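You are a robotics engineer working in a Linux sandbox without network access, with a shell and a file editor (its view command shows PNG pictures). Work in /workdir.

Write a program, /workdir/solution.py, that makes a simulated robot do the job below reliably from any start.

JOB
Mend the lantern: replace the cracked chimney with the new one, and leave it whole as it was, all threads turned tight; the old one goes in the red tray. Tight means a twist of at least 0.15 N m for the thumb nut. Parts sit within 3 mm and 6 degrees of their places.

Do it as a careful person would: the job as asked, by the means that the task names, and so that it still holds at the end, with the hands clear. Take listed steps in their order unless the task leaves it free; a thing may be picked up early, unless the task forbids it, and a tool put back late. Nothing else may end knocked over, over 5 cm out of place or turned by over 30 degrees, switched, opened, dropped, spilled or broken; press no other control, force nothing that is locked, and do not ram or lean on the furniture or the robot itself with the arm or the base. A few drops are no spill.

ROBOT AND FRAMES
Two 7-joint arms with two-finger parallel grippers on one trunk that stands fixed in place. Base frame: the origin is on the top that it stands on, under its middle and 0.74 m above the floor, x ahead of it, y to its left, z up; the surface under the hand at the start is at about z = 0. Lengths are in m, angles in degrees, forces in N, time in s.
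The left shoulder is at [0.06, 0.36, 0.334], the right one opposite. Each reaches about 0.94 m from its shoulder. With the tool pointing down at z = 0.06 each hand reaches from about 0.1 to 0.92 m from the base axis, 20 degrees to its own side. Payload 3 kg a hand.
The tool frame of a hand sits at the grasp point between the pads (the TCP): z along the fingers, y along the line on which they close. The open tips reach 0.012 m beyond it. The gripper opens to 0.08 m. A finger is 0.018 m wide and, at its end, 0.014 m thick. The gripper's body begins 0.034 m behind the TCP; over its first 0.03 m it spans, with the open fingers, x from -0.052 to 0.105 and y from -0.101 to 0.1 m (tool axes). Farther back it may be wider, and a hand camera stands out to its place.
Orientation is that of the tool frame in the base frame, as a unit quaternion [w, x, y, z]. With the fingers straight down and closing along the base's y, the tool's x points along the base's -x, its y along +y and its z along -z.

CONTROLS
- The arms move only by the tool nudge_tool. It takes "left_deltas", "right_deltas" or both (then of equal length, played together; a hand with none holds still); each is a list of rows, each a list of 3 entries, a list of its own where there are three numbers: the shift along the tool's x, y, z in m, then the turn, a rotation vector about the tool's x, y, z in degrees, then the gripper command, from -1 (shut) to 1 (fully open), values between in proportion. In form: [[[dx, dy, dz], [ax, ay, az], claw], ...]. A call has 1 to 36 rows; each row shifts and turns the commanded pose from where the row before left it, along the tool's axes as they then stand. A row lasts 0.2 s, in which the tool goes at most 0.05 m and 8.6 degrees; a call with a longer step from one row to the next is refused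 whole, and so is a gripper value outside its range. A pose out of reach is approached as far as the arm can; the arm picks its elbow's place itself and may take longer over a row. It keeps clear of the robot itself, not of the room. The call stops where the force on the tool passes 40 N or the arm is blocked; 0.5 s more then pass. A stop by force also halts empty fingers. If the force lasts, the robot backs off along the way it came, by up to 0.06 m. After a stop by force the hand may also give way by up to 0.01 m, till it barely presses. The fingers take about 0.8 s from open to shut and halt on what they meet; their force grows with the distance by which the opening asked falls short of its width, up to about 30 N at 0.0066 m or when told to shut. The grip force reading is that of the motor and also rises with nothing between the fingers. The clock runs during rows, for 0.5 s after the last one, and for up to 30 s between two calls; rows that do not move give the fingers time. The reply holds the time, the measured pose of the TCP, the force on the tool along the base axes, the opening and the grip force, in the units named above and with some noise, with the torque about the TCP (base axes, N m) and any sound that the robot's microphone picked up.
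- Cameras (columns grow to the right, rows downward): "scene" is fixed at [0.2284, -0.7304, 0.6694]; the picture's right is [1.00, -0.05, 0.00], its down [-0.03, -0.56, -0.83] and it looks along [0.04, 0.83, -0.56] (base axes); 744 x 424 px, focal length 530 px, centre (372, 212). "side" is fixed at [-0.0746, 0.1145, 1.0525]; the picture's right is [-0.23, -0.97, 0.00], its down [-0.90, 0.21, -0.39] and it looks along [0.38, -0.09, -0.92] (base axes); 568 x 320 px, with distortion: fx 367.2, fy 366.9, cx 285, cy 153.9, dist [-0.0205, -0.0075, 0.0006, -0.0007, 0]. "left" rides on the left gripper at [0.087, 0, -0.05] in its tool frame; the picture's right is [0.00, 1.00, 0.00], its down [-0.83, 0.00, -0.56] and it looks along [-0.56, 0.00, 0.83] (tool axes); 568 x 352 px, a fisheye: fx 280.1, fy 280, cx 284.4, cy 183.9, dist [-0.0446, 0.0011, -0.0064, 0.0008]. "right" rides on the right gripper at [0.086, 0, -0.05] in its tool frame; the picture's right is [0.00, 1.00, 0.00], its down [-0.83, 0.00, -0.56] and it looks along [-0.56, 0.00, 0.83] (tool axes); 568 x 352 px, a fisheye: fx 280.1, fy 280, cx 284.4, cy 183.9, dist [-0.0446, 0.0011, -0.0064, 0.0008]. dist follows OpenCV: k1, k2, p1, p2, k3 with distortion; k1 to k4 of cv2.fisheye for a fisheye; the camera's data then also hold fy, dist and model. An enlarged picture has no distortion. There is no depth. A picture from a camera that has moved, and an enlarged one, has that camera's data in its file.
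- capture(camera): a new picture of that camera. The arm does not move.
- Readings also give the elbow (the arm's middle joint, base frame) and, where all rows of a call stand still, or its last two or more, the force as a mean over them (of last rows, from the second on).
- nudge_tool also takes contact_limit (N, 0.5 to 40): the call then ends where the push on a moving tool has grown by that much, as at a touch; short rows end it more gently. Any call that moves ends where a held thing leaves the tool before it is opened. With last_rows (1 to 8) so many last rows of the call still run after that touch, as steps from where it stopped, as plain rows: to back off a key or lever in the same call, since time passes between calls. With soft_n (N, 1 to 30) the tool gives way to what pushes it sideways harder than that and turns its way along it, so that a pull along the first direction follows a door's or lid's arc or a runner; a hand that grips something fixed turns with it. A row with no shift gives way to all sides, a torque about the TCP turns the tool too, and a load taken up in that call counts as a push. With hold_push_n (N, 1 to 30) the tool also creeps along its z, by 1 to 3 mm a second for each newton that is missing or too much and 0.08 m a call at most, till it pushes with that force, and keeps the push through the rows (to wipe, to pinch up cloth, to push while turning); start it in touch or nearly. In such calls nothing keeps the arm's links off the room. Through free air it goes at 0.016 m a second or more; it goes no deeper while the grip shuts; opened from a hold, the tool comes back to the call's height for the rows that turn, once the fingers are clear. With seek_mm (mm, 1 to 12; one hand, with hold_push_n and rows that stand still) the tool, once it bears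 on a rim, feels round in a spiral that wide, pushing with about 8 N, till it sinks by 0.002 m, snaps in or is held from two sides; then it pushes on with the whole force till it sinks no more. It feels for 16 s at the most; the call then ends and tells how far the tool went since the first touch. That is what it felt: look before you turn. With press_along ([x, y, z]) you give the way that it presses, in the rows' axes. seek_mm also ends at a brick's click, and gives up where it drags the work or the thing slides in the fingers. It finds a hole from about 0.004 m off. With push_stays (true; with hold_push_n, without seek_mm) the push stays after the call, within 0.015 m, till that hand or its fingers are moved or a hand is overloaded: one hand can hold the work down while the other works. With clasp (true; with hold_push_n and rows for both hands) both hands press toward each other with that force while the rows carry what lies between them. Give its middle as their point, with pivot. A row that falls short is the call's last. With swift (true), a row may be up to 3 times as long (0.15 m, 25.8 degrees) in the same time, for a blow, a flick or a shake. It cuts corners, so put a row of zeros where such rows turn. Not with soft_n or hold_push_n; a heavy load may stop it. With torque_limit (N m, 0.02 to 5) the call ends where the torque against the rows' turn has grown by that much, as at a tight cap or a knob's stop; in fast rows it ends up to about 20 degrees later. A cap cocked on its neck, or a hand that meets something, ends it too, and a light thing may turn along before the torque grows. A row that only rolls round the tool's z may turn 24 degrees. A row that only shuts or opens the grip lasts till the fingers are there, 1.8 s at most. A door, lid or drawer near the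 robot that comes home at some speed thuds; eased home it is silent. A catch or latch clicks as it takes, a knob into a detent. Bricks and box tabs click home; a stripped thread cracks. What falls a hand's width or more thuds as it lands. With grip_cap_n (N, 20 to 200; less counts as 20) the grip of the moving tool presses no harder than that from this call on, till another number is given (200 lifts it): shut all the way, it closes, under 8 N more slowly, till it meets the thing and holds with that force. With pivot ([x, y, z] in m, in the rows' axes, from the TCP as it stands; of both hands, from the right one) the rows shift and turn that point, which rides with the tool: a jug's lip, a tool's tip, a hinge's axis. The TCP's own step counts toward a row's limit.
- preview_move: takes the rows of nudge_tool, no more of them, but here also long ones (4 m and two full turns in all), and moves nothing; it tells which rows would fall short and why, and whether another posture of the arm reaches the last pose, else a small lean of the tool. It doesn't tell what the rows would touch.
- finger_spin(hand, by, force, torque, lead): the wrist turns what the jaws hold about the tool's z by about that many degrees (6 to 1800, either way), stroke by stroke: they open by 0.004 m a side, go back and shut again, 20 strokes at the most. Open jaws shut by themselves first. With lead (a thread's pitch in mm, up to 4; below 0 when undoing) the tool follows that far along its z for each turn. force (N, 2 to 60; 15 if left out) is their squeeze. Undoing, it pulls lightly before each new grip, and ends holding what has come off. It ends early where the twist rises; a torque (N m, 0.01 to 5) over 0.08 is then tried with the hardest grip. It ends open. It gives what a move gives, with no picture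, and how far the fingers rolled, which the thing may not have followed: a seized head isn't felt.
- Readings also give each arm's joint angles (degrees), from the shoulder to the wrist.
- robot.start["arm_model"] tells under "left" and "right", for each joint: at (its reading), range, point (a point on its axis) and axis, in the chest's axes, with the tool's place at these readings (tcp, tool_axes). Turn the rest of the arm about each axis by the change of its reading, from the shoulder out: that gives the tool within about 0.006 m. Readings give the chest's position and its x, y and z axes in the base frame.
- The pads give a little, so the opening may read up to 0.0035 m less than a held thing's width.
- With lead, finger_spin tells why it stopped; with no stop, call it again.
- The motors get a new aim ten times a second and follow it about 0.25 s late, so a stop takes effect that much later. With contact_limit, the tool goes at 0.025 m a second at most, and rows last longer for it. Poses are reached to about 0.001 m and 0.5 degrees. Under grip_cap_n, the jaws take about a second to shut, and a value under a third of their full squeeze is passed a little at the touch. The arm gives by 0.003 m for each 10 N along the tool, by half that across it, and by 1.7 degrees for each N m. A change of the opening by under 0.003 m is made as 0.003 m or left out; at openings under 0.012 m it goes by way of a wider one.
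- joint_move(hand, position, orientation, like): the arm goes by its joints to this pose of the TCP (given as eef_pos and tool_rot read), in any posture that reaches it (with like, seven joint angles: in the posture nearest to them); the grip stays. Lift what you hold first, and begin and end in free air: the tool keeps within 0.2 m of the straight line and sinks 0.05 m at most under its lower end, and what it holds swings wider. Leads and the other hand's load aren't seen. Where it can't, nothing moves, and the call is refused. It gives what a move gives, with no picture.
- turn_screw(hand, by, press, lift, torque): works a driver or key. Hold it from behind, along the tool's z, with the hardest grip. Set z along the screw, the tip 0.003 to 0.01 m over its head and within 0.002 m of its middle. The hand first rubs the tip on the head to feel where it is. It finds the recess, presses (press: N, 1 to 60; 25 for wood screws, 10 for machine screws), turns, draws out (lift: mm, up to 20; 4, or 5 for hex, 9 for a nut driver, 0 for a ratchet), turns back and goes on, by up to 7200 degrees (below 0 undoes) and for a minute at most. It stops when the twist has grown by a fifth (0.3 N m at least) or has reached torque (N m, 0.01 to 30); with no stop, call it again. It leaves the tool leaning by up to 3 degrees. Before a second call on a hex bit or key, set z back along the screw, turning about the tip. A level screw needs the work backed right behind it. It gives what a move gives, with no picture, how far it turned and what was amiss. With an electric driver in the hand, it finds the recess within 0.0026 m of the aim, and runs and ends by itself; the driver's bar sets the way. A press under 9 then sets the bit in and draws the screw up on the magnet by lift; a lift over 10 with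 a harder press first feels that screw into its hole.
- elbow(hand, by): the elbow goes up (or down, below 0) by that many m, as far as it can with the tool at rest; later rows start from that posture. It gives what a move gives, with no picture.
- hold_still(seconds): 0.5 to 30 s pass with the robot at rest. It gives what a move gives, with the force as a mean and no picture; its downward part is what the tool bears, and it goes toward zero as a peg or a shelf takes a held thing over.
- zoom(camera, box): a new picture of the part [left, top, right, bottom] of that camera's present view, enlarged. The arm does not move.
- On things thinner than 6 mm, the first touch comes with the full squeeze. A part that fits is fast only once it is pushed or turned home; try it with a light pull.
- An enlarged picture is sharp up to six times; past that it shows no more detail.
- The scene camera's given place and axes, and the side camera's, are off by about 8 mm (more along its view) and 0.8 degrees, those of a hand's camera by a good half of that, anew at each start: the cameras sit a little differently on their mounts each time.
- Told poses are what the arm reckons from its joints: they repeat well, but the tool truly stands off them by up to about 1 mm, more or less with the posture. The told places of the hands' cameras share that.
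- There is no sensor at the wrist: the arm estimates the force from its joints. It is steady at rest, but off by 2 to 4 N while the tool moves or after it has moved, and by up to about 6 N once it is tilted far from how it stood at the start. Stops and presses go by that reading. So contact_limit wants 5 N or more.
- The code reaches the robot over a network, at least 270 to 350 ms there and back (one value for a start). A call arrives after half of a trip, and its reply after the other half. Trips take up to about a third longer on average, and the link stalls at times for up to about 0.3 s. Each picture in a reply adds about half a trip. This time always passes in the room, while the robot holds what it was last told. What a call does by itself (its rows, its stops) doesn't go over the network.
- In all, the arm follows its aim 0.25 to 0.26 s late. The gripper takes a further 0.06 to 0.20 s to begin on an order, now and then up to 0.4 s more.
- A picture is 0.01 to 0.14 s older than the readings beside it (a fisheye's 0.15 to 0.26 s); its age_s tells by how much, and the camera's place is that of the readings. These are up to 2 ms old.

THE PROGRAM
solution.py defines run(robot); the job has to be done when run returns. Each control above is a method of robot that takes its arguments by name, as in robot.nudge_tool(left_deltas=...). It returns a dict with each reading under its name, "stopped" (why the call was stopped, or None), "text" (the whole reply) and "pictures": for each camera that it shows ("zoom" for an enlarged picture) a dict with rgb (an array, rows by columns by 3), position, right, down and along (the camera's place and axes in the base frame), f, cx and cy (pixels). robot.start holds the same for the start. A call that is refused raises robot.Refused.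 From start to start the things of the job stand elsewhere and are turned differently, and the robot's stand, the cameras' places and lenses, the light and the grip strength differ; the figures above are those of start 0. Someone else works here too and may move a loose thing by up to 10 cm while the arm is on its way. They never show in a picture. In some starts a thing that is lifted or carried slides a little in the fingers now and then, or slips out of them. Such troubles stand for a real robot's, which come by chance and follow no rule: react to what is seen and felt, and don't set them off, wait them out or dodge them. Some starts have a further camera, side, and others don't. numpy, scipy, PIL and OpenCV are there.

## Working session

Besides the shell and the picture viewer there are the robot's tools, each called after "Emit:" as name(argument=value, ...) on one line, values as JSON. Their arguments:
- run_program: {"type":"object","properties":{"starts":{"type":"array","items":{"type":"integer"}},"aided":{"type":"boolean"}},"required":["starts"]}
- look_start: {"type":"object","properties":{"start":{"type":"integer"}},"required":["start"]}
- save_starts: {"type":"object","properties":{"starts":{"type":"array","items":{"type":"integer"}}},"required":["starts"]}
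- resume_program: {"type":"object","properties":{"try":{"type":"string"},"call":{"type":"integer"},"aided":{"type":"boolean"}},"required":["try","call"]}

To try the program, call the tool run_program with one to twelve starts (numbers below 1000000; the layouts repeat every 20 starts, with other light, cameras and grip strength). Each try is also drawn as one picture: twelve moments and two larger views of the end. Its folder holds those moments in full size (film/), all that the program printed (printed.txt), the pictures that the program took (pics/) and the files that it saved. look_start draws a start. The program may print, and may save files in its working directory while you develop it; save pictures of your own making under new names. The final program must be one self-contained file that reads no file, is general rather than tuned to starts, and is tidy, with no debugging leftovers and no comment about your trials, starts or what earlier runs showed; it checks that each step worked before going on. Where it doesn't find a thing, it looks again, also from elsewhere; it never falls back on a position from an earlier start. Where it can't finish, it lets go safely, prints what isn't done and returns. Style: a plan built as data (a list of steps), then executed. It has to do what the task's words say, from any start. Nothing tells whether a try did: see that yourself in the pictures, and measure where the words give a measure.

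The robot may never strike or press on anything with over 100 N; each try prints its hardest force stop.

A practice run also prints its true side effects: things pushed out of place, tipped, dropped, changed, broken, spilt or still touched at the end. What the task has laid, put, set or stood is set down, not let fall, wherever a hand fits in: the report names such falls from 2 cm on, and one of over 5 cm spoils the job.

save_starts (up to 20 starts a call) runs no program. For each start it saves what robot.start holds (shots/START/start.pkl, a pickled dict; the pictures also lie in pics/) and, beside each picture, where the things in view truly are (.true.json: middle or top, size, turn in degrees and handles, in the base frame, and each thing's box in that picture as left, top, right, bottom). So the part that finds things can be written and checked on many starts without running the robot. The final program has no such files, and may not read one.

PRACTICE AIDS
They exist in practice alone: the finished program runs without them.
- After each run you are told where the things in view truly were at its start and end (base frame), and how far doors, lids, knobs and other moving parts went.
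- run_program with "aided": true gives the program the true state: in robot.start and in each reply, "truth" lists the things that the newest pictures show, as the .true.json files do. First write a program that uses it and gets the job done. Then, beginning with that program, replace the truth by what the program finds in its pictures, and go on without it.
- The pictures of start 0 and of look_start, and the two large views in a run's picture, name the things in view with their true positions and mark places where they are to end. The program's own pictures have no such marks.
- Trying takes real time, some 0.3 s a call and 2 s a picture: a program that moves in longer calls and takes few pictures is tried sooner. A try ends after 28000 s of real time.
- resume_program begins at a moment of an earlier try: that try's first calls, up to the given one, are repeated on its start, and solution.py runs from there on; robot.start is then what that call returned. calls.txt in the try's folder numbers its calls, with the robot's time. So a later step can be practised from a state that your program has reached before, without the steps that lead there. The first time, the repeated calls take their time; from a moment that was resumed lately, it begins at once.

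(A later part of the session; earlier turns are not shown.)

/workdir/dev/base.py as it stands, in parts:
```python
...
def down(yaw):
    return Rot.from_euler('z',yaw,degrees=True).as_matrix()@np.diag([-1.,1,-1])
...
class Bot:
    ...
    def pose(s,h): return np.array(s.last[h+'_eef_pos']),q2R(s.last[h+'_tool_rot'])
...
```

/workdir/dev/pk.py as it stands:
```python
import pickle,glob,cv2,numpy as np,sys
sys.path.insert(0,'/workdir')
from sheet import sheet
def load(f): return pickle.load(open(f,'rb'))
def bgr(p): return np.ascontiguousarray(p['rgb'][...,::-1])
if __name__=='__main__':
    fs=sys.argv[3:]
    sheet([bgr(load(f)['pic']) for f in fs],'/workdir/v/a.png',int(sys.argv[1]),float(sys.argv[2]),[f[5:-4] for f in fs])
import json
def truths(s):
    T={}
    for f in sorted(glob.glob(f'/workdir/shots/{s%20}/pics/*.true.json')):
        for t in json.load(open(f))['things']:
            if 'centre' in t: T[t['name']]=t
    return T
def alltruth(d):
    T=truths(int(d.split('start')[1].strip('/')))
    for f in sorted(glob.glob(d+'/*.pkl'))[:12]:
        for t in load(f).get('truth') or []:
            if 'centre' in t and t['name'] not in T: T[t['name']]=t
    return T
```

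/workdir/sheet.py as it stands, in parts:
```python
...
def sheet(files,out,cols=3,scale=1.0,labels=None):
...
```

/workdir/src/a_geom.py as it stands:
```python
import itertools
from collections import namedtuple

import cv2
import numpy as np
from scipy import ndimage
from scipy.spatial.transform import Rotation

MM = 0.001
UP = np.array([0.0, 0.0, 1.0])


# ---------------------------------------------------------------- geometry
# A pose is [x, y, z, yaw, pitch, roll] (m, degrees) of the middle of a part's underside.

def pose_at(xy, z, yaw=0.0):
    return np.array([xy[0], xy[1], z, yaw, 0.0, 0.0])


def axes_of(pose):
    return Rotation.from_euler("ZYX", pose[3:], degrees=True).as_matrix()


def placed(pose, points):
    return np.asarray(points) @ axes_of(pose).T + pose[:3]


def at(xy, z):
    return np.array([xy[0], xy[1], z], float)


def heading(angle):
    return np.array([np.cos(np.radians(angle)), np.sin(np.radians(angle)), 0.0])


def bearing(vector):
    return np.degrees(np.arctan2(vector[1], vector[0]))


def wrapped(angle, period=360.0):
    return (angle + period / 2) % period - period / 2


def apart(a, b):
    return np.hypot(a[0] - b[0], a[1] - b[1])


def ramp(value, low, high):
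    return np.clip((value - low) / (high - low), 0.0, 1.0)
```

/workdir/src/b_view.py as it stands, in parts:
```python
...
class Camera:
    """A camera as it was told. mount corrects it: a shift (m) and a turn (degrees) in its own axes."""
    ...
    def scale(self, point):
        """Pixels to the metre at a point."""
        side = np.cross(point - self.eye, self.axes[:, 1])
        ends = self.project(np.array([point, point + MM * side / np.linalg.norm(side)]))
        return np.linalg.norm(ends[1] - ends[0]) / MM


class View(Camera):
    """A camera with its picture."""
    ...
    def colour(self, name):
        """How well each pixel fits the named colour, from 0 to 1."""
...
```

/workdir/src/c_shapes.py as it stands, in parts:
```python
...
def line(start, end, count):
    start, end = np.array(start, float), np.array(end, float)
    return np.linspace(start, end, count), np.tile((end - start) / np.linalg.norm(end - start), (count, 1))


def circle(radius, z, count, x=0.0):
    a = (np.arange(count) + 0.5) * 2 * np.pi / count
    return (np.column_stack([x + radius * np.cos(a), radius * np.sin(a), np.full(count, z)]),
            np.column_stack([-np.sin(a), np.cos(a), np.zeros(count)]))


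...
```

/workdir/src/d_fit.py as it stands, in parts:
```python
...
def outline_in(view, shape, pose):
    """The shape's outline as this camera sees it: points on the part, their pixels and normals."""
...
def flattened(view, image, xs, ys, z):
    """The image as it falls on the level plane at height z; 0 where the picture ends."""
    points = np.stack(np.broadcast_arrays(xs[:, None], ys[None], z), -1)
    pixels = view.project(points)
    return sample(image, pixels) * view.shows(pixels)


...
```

View /workdir/v/a.png

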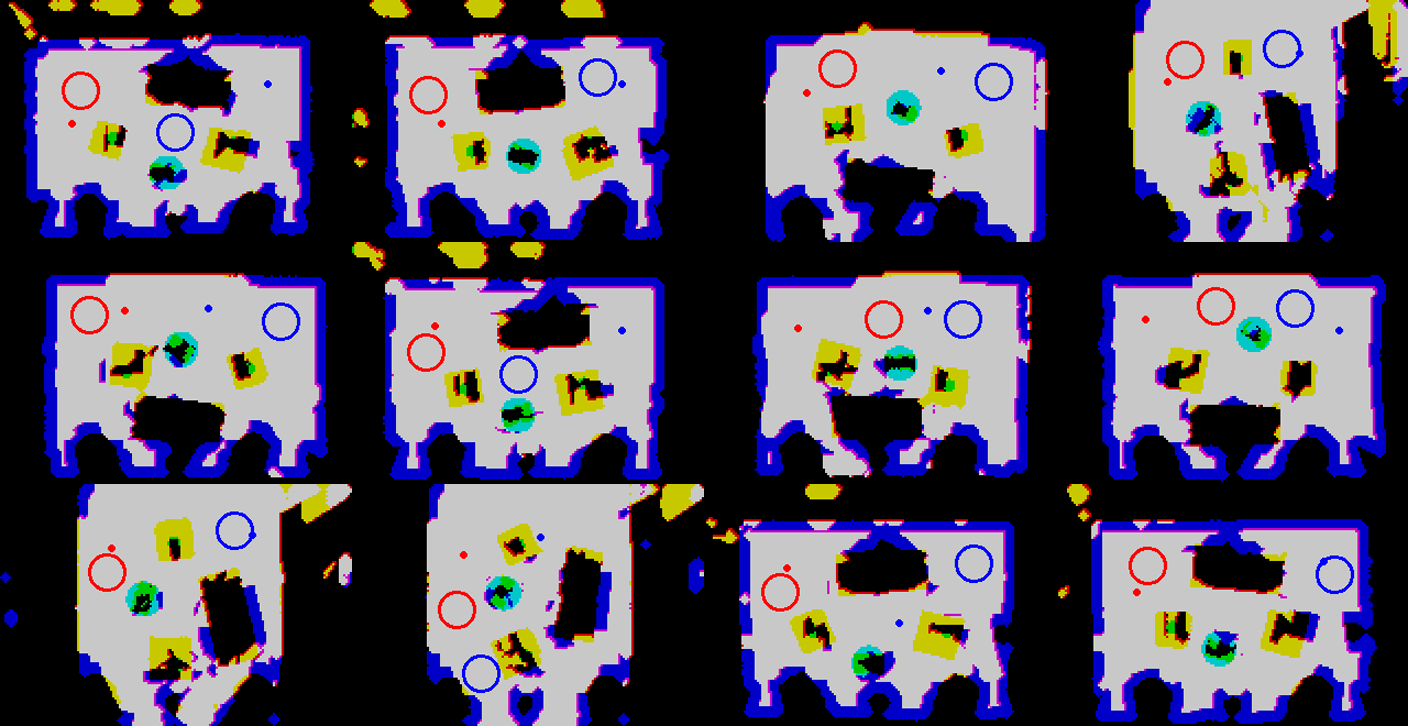

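```bash
cd /workdir && cat > src/e_table.py <<'E'


# ---------------------------------------------------------------- room on the table

class Table:
    """A map of the table: where a camera sees the wood, nothing stands in its line of sight.

    The things that the job moves about are passed to its methods as others.
    """

    CELL = 0.01
    XS, YS = np.arange(-0.1, 1.0, CELL), np.arange(-0.8, 0.8, CELL)

    def __init__(self, views):
        def shown(z, *colours):
            flats = [flattened(view, view.colour(colour), self.XS, self.YS, z) for view in views for colour in colours]
            return ndimage.binary_opening(np.max(flats, 0) > 0.5, iterations=2)

        def distance_from(cells):
            return ndimage.distance_transform_edt(~cells) * self.CELL

        bare = shown(0.0, "wood")
        solid = ~bare & ~shown(0.09, "wood", "red")
        overhanging = ~shown(0.18, "wood", "red") & (distance_from(solid) < 0.06)
        self.from_edge, self.from_tall = distance_from(~bare), distance_from(solid | overhanging)
        self.cells = np.stack(np.broadcast_arrays(self.XS[:, None], self.YS, 0.0), -1)

    def room(self, points, others):
        """How far each point is from anything tall."""
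        index = np.moveaxis(points - self.cells[0, 0], -1, 0)[:2] / self.CELL
        gaps = [apart(points, thing.pose) - thing.kind.radius for thing in others if thing.kind is not NUT]
        return np.min([ndimage.map_coordinates(self.from_tall, index, order=1), *gaps], 0)

    def hand_room(self, points, yaws, others):
        """The gap between anything tall and the gripper's two ends, its camera and its middle."""
        ends = [self.room(points + 0.07 * heading(yaws + turn), others) - 0.04 for turn in (90, 180, 270)]
        return np.min([*ends, self.room(points + 0 * heading(yaws), others) - 0.06], 0)

    def free_spot(self, arm, radius, others, near):
        """A bare spot with room for a thing, the hand and the wrist: the room to spare, the spot, the hand's yaw."""
        back = (arm.shoulder - self.cells) * [1, 1, 0]
        reach = np.linalg.norm(back, axis=-1) + 1e-6
        turns = np.arange(-90, 91, 15)[:, None, None]
        yaws = arm.easy_yaw(self.cells) + turns
        limits = [self.from_edge - radius - 0.03, reach - 0.3, 0.73 - reach,
                  self.cells[..., 0] - 0.18, self.cells[..., 1] * arm.side + 0.15,
                  *(apart(self.cells, thing.pose) - thing.kind.radius - radius - 0.05 for thing in others),
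                  *(self.room(self.cells + back * (length / reach)[..., None], others) - 0.06 for length in (0.1, 0.17))]
        spare = np.minimum(np.min(limits, 0), self.hand_room(self.cells, yaws, others))
        merit = np.minimum(spare, 0.05) - 0.03 * apart(self.cells, near) - 5e-5 * abs(turns)
        best = np.unravel_index(merit.argmax(), merit.shape)
        return spare[best], self.cells[best[1:]], yaws[best]
E
python3 - <<'E'
p='/workdir/src/a_geom.py'; s=open(p).read()
s=s.replace('''    return np.array([np.cos(np.radians(angle)), np.sin(np.radians(angle)), 0.0])''','''    return np.stack([np.cos(np.radians(angle)), np.sin(np.radians(angle)), np.zeros_like(angle)], -1)''')
s=s.replace('np.arctan2(vector[1], vector[0])','np.arctan2(vector[..., 1], vector[..., 0])')
s=s.replace('np.hypot(a[0] - b[0], a[1] - b[1])','np.hypot(a[..., 0] - b[..., 0], a[..., 1] - b[..., 1])')
s=s.replace('''UP = np.array([0.0, 0.0, 1.0])
''','''UP = np.array([0.0, 0.0, 1.0])


class Trouble(Exception):
    """A step did not come out as it should."""


def require(condition, complaint):
    if not condition:
        raise Trouble(complaint)
''')
s=s.replace('''def at(xy, z):''','''def tilt_of(pose):
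    return np.hypot(pose[4], pose[5])


def at(xy, z):''')
open(p,'w').write(s)
E
cat > src/f_arm.py <<'E'


# ---------------------------------------------------------------- the arms
# A hand always points straight down. Its yaw is the way its camera faces, counted on without wrapping.

SIDES = {"left": 1, "right": -1}
CLEAR_Z = 0.29   # above everything on the table
TIPS = 0.012     # how far the finger tips reach below the TCP


def pointing_down(yaw):
    return Rotation.from_euler("z", yaw, degrees=True).as_matrix() @ np.diag([-1.0, 1.0, -1.0])


def claw_for(opening):
    return round(opening / 0.04 - 1, 3)


def pause(claw, count=1):
    return [[[0, 0, 0], [0, 0, 0], claw]] * count


def roll(by, count, claw, lead=0.0):
    """Rows that roll the tool clockwise, seen from above, and lower it by lead on the way."""
    turn = [0, 0, round(by / count, 1)]
    return [[[0, 0, lead], turn, claw]] + [[[0, 0, 0], turn, claw]] * (count - 1)


def after(position, axes, row):
    return position + axes @ row[0], axes @ Rotation.from_rotvec(row[1], degrees=True).as_matrix()


class Arm:
    def __init__(self, robot, hand):
        self.robot, self.hand, self.side = robot, hand, SIDES[hand]
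        self.shoulder = np.array([0.06, 0.36 * self.side, 0.334])
        self.yaw, self.claw = 0.0, 1.0
        self.read(robot.start)
        self.aim_where_it_is()
        self.first_picture = robot.start["pictures"][hand], self.tcp, self.axes
        self.mount = np.zeros(6)
        self.load = None   # the thing in the fingers
        self.hold = None   # its pose from the TCP, with x along the hand's yaw

    def read(self, reply):
        w, x, y, z = reply[self.hand + "_tool_rot"]
        self.tcp, self.axes = np.array(reply[self.hand + "_eef_pos"]), Rotation.from_quat([x, y, z, w]).as_matrix()
        self.opening = reply[self.hand + "_finger_gap"]
        self.twist = reply[self.hand + "_wrist_torque"][2]

    def true_yaw(self):
        return self.yaw + wrapped(bearing(-self.axes[:, 0]) - self.yaw)

    def aim_where_it_is(self):
        self.aim, self.aim_axes, self.yaw = self.tcp, self.axes, self.true_yaw()

    def easy_yaw(self, place):
        """The yaw at which the wrist is in the middle of its range."""
        return bearing(place[..., :3] - self.shoulder) - 45 * self.side

    def yaw_at(self, place, yaw):
        """The same yaw, within the wrist's range."""
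        return self.easy_yaw(place) + wrapped(yaw - self.easy_yaw(place))

    def within_reach(self, place, z):
        """The point over a place at height z, or as high as the arm gets there."""
        out = apart(place, self.shoulder) - 0.088
        return at(place, min(z, self.shoulder[2] - 0.21 + np.sqrt(max(0.705**2 - out**2, 0.01))))

    # Moving

    def play(self, rows, **options):
        """Runs the rows; gives the reason if they were stopped."""
        for first in range(0, len(rows), 36):
            batch = rows[first:first + 36]
            reply = self.robot.nudge_tool(**{self.hand + "_deltas": batch}, **options)
            self.read(reply)
            self.claw = batch[-1][2]
            if reply["stopped"]:
                self.aim_where_it_is()
                return reply["stopped"]
            for row in batch:
                self.aim, self.aim_axes = after(self.aim, self.aim_axes, row)
                self.yaw += wrapped(bearing(-self.aim_axes[:, 0]) - self.yaw)
        return None

    def do(self, rows, **options):
        stop = self.play(rows, **options)
        require(stop is None, f"the {self.hand} arm was stopped: {stop}")

    def rows_to(self, target, yaw, step):
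        lean = Rotation.from_matrix(pointing_down(self.yaw).T @ self.aim_axes).as_rotvec(degrees=True)
        count = int(max(np.linalg.norm(target - self.aim) / step, (abs(yaw - self.yaw) + np.linalg.norm(lean)) / 8)) + 1
        rows, position, axes = [], self.aim, self.aim_axes
        for share in np.arange(1, count + 1) / count:
            wanted = (pointing_down(self.yaw + share * (yaw - self.yaw))
                      @ Rotation.from_rotvec((1 - share) * lean, degrees=True).as_matrix())
            shift = (self.aim + share * (target - self.aim) - position) @ axes
            turn = Rotation.from_matrix(axes.T @ wanted).as_rotvec(degrees=True)
            rows.append([shift.round(4).tolist(), turn.round(1).tolist(), self.claw])
            position, axes = after(position, axes, rows[-1])
        return rows

    def error(self, target, yaw):
        """How far the hand is from a pose, a degree counting as a millimetre."""
        turn = Rotation.from_matrix(self.axes.T @ pointing_down(yaw)).magnitude()
        return max(np.linalg.norm(self.tcp - target), np.degrees(turn) * MM)

    def go(self, target, yaw=None, step=0.04):
        yaw = self.yaw if yaw is None else yaw
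        self.do(self.rows_to(target, yaw, step))
        if self.error(target, yaw) > 3 * MM:
            self.aim_where_it_is()

    def settle(self, target, yaw=None, within=0.3 * MM):
        """Goes to a point close by and takes out what friction in the joints leaves of the way."""
        yaw = self.yaw if yaw is None else yaw
        for _ in range(4):
            if self.error(target, yaw) <= within:
                return
            self.aim_where_it_is()
            self.go(target, yaw, step=0.01)
        require(self.error(target, yaw) < 2 * MM, f"the {self.hand} hand does not get to its place")

    def turn(self, by):
        """Rolls the hand clockwise, seen from above."""
        self.do(roll(by, int(abs(by) / 23) + 1, self.claw))

    def clear_z(self):
        return CLEAR_Z + (-self.hold[2] if self.load else TIPS)

    def rise(self, z=None):
        target = self.within_reach(self.aim, self.clear_z() if z is None else z)
        if target[2] > self.aim[2] + MM:
            self.go(target)

    def travel(self, place, yaw, z=0.0):
        """Rises and crosses to a place, above everything."""
        self.rise()
        self.go(self.within_reach(place, max(z, self.clear_z())), self.yaw_at(place, yaw))

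    def go_home(self):
        self.travel(np.array([0.4, 0.4 * self.side, 0]), -90 * self.side, 0.45)

    def descend(self, z, place=None):
        """Goes down to z; it ends softly at anything in the way."""
        target = at(self.aim if place is None else place, z)
        for _ in range(2):
            stop = self.play(self.rows_to(target, self.yaw, 0.01), contact_limit=9)
            if stop is None:
                return
        raise Trouble(f"the {self.hand} hand is kept from going down: {stop}")

    def touch_down(self, z):
        """Lowers the load till its underside rests, no deeper than z; gives the height where it did."""
        target = at(self.aim, z - self.hold[2] - 4 * MM)
        require(self.play(self.rows_to(target, self.yaw, 2 * MM), contact_limit=5), "nothing bears the load")
        self.check_load()
        return self.load_pose()[2]

    # Holding

    def open(self, opening):
        self.load = None
        self.do(pause(claw_for(opening)))

    def shut_on(self, thing):
        grip = thing.kind.grip
        self.do(pause(-1), grip_cap_n=grip.squeeze)
        require(self.is_on(thing), f"the fingers did not close on the {thing.name}")
        self.load = thing
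        self.note_load(thing.pose)

    def is_on(self, thing):
        return abs(self.opening - thing.kind.grip.width) < 1.5 * MM + 0.04 * thing.kind.grip.width

    def check_load(self):
        require(self.is_on(self.load), f"the {self.load.name} has left the fingers")

    def note_load(self, pose):
        yaw = self.true_yaw()
        self.hold = np.r_[(pose[:3] - self.tcp) @ axes_of(pose_at(pose, 0, yaw)), pose[3] - yaw, pose[4:]]

    def load_pose(self):
        yaw = self.true_yaw()
        return np.r_[placed(np.r_[self.tcp, yaw, 0, 0], self.hold[:3]), self.hold[3] + yaw, self.hold[4:]]

    def tcp_for(self, place, yaw):
        """Where the TCP has to be, at this yaw, for the load's underside to be at a place."""
        return placed(np.r_[place[:3], yaw, 0, 0], -self.hold[:3])

    # Looking

    def look(self):
        return View(self.robot.capture(camera=self.hand)["pictures"][self.hand], self.mount)

    def camera(self):
        picture, tcp, axes = self.first_picture
        turn = self.axes @ axes.T
        moved = {key: turn @ picture[key] for key in ("right", "down", "along")}
        return Camera({**picture, **moved, "position": self.tcp + turn @ (picture["position"] - tcp)}, self.mount)

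    def zoom(self, shape, pose, margin):
        """An enlarged view of where the shape should be, with a margin (m) around it."""
        camera = self.camera()
        pixels = outline_in(camera, shape, pose)[1]
        half = np.ptp(pixels, axis=0).max() / 2 + margin * camera.scale(pose[:3])
        half = int(np.clip(half, 50, camera.size.min() / 2 - 1))
        x, y = np.clip((pixels.min(0) + pixels.max(0)) / 2, half, camera.size - half).astype(int).tolist()
        reply = self.robot.zoom(camera=self.hand, box=[x - half, y - half, x + half, y + half])
        return View(reply["pictures"]["zoom"], self.mount)
E
cd dev && cat > t9.py <<'E'
from lib import *
exec(open('/workdir/src/f_arm.py').read())
from types import SimpleNamespace as NS
ims=[]
for d in sorted(glob.glob('/workdir/runs/018_*')):
    s=int(d.split('start')[1]); st=load(f'/workdir/shots/{s}/start.pkl'); T=alltruth(d)
    arms=[Arm(NS(start=st),h) for h in SIDES]
    for side in(1,0):
        vs=[View(load(f)['pic']) for f in glob.glob(d+'/survey_*.pkl') if side or 'side' not in f]+[View(p) for n,p in st['pictures'].items() if side or n!='side']
        t=Table(vs); t0=time.time()
        oth=[NS(pose=np.array(T[n]['centre']),kind=r) for n,r in(('lantern foot',FOOT),('new chimney',CHIMNEY),('red tray',TRAY))]; L=oth[0].pose
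        im=(np.dstack([t.from_edge>0,t.from_tall>0,t.room(t.cells,oth)>0])*200).astype(np.uint8); im=cv2.resize(im,None,fx=2,fy=2,interpolation=0)
        out=[]; px=lambda p:(int((p[1]+.8)*200),int((p[0]+.1)*200))
        def mark(p,y,r,c):
            cv2.circle(im,px(p),int(r*200),c,1); cv2.line(im,px(p+.1*heading(y+90)),px(p-.1*heading(y+90)),c,2); cv2.line(im,px(p),px(p-.1*heading(y)),c,2)
        nuts=[]
        for a in arms:
            sl,p,y=t.free_spot(a,.012,oth+nuts,L); nuts.append(NS(pose=p,kind=NUT)); mark(p,y,.012,(0,0,255) if a.side>0 else (255,0,0)); out.append(round(sl,3))
        sl,p,y=max((t.free_spot(a,.08,oth+nuts,L) for a in arms),key=lambda r:r[0]); mark(p,y,.08,(0,140,0)); out.append(round(sl,3))
        print(s,side,np.array(out),round(time.time()-t0,1),end='   ')
    print(); ims.append(im[::-1,::-1].copy())
sheet(ims,'/workdir/v/a.png',4,1.1,['']*12)
E
python3 t9.py; python3 -c "
from lib import *
p=load('/workdir/runs/018_start0/right_cal0.pkl')['pic']; print({k:(type(v).__name__,v if k!='rgb' else v.shape) for k,v in p.items()})
p=load('/workdir/shots/0/start.pkl'); print({k:(type(v).__name__,v if k!='rgb' else v.shape) for k,v in p['pictures']['left'].items()}, list(p))"
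```

```text
0 1 [0.053 0.053 0.051] 0.4   0 0 [0.053 0.053 0.051] 0.4   
10 1 [0.05 0.05 0.05] 0.4   10 0 [0.052 0.05  0.05 ] 0.4   
12 1 [0.05  0.051 0.05 ] 0.4   12 0 [0.051 0.051 0.05 ] 0.4   
13 1 [0.052 0.02  0.036] 0.3   13 0 [0.052 0.02  0.036] 0.3   
15 1 [0.053 0.053 0.05 ] 0.4   15 0 [0.054 0.053 0.049] 0.4   
16 1 [0.05  0.051 0.05 ] 0.4   16 0 [0.052 0.055 0.05 ] 0.3   
18 1 [0.051 0.051 0.05 ] 0.4   18 0 [0.05  0.051 0.05 ] 0.3   
2 1 [0.05  0.051 0.05 ] 0.3   2 0 [0.04  0.051 0.05 ] 0.4   
5 1 [0.052 0.003 0.01 ] 0.4   5 0 [0.052 0.003 0.01 ] 0.4   
6 1 [ 0.052 -0.001  0.055] 0.4   6 0 [ 0.052 -0.01   0.055] 0.4   
7 1 [0.053 0.049 0.051] 0.4   7 0 [0.052 0.043 0.044] 0.4   
8 1 [0.052 0.051 0.052] 0.4   8 0 [0.052 0.049 0.052] 0.4   
{'position': ('ndarray', array([0.124, 0.036, 0.34 ])), 'right': ('ndarray', array([-0.001,  1.   ,  0.002])), 'down': ('ndarray', array([0.827, 0.   , 0.562])), 'along': ('ndarray', array([ 0.562,  0.002, -0.827])), 'f': ('float', 621.5), 'cx': ('float', 282.0), 'cy': ('float', 430.4), 'age_s': ('float', 0.223), 'rgb': ('ndarray', (568, 568, 3))}
{'position': ('ndarray', array([0.44 , 0.249, 0.415])), 'right': ('ndarray', array([-0.001,  1.   ,  0.001])), 'down': ('ndarray', array([0.825, 0.   , 0.565])), 'along': ('ndarray', array([ 0.565,  0.001, -0.825])), 'f': ('float', 280.1), 'cx': ('float', 284.4), 'cy': ('float', 183.9), 'fy': ('float', 280.0), 'dist': ('ndarray', array([-0.045,  0.001, -0.006,  0.001])), 'model': ('str', 'fisheye'), 'age_s': ('float', 0.172), 'rgb': ('ndarray', (352, 568, 3))} ['stopped', 'text', 't', 'left_eef_pos', 'left_tool_rot', 'left_ft_force', 'left_wrist_torque', 'left_finger_gap', 'left_finger_force', 'left_joint angles', 'left_elbow', 'right_eef_pos', 'right_tool_rot', 'right_ft_force', 'right_wrist_torque',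 'right_finger_gap', 'right_finger_force', 'right_joint angles', 'right_elbow', 'chest position', 'chest axes', 'pictures', 'arm_model']
```

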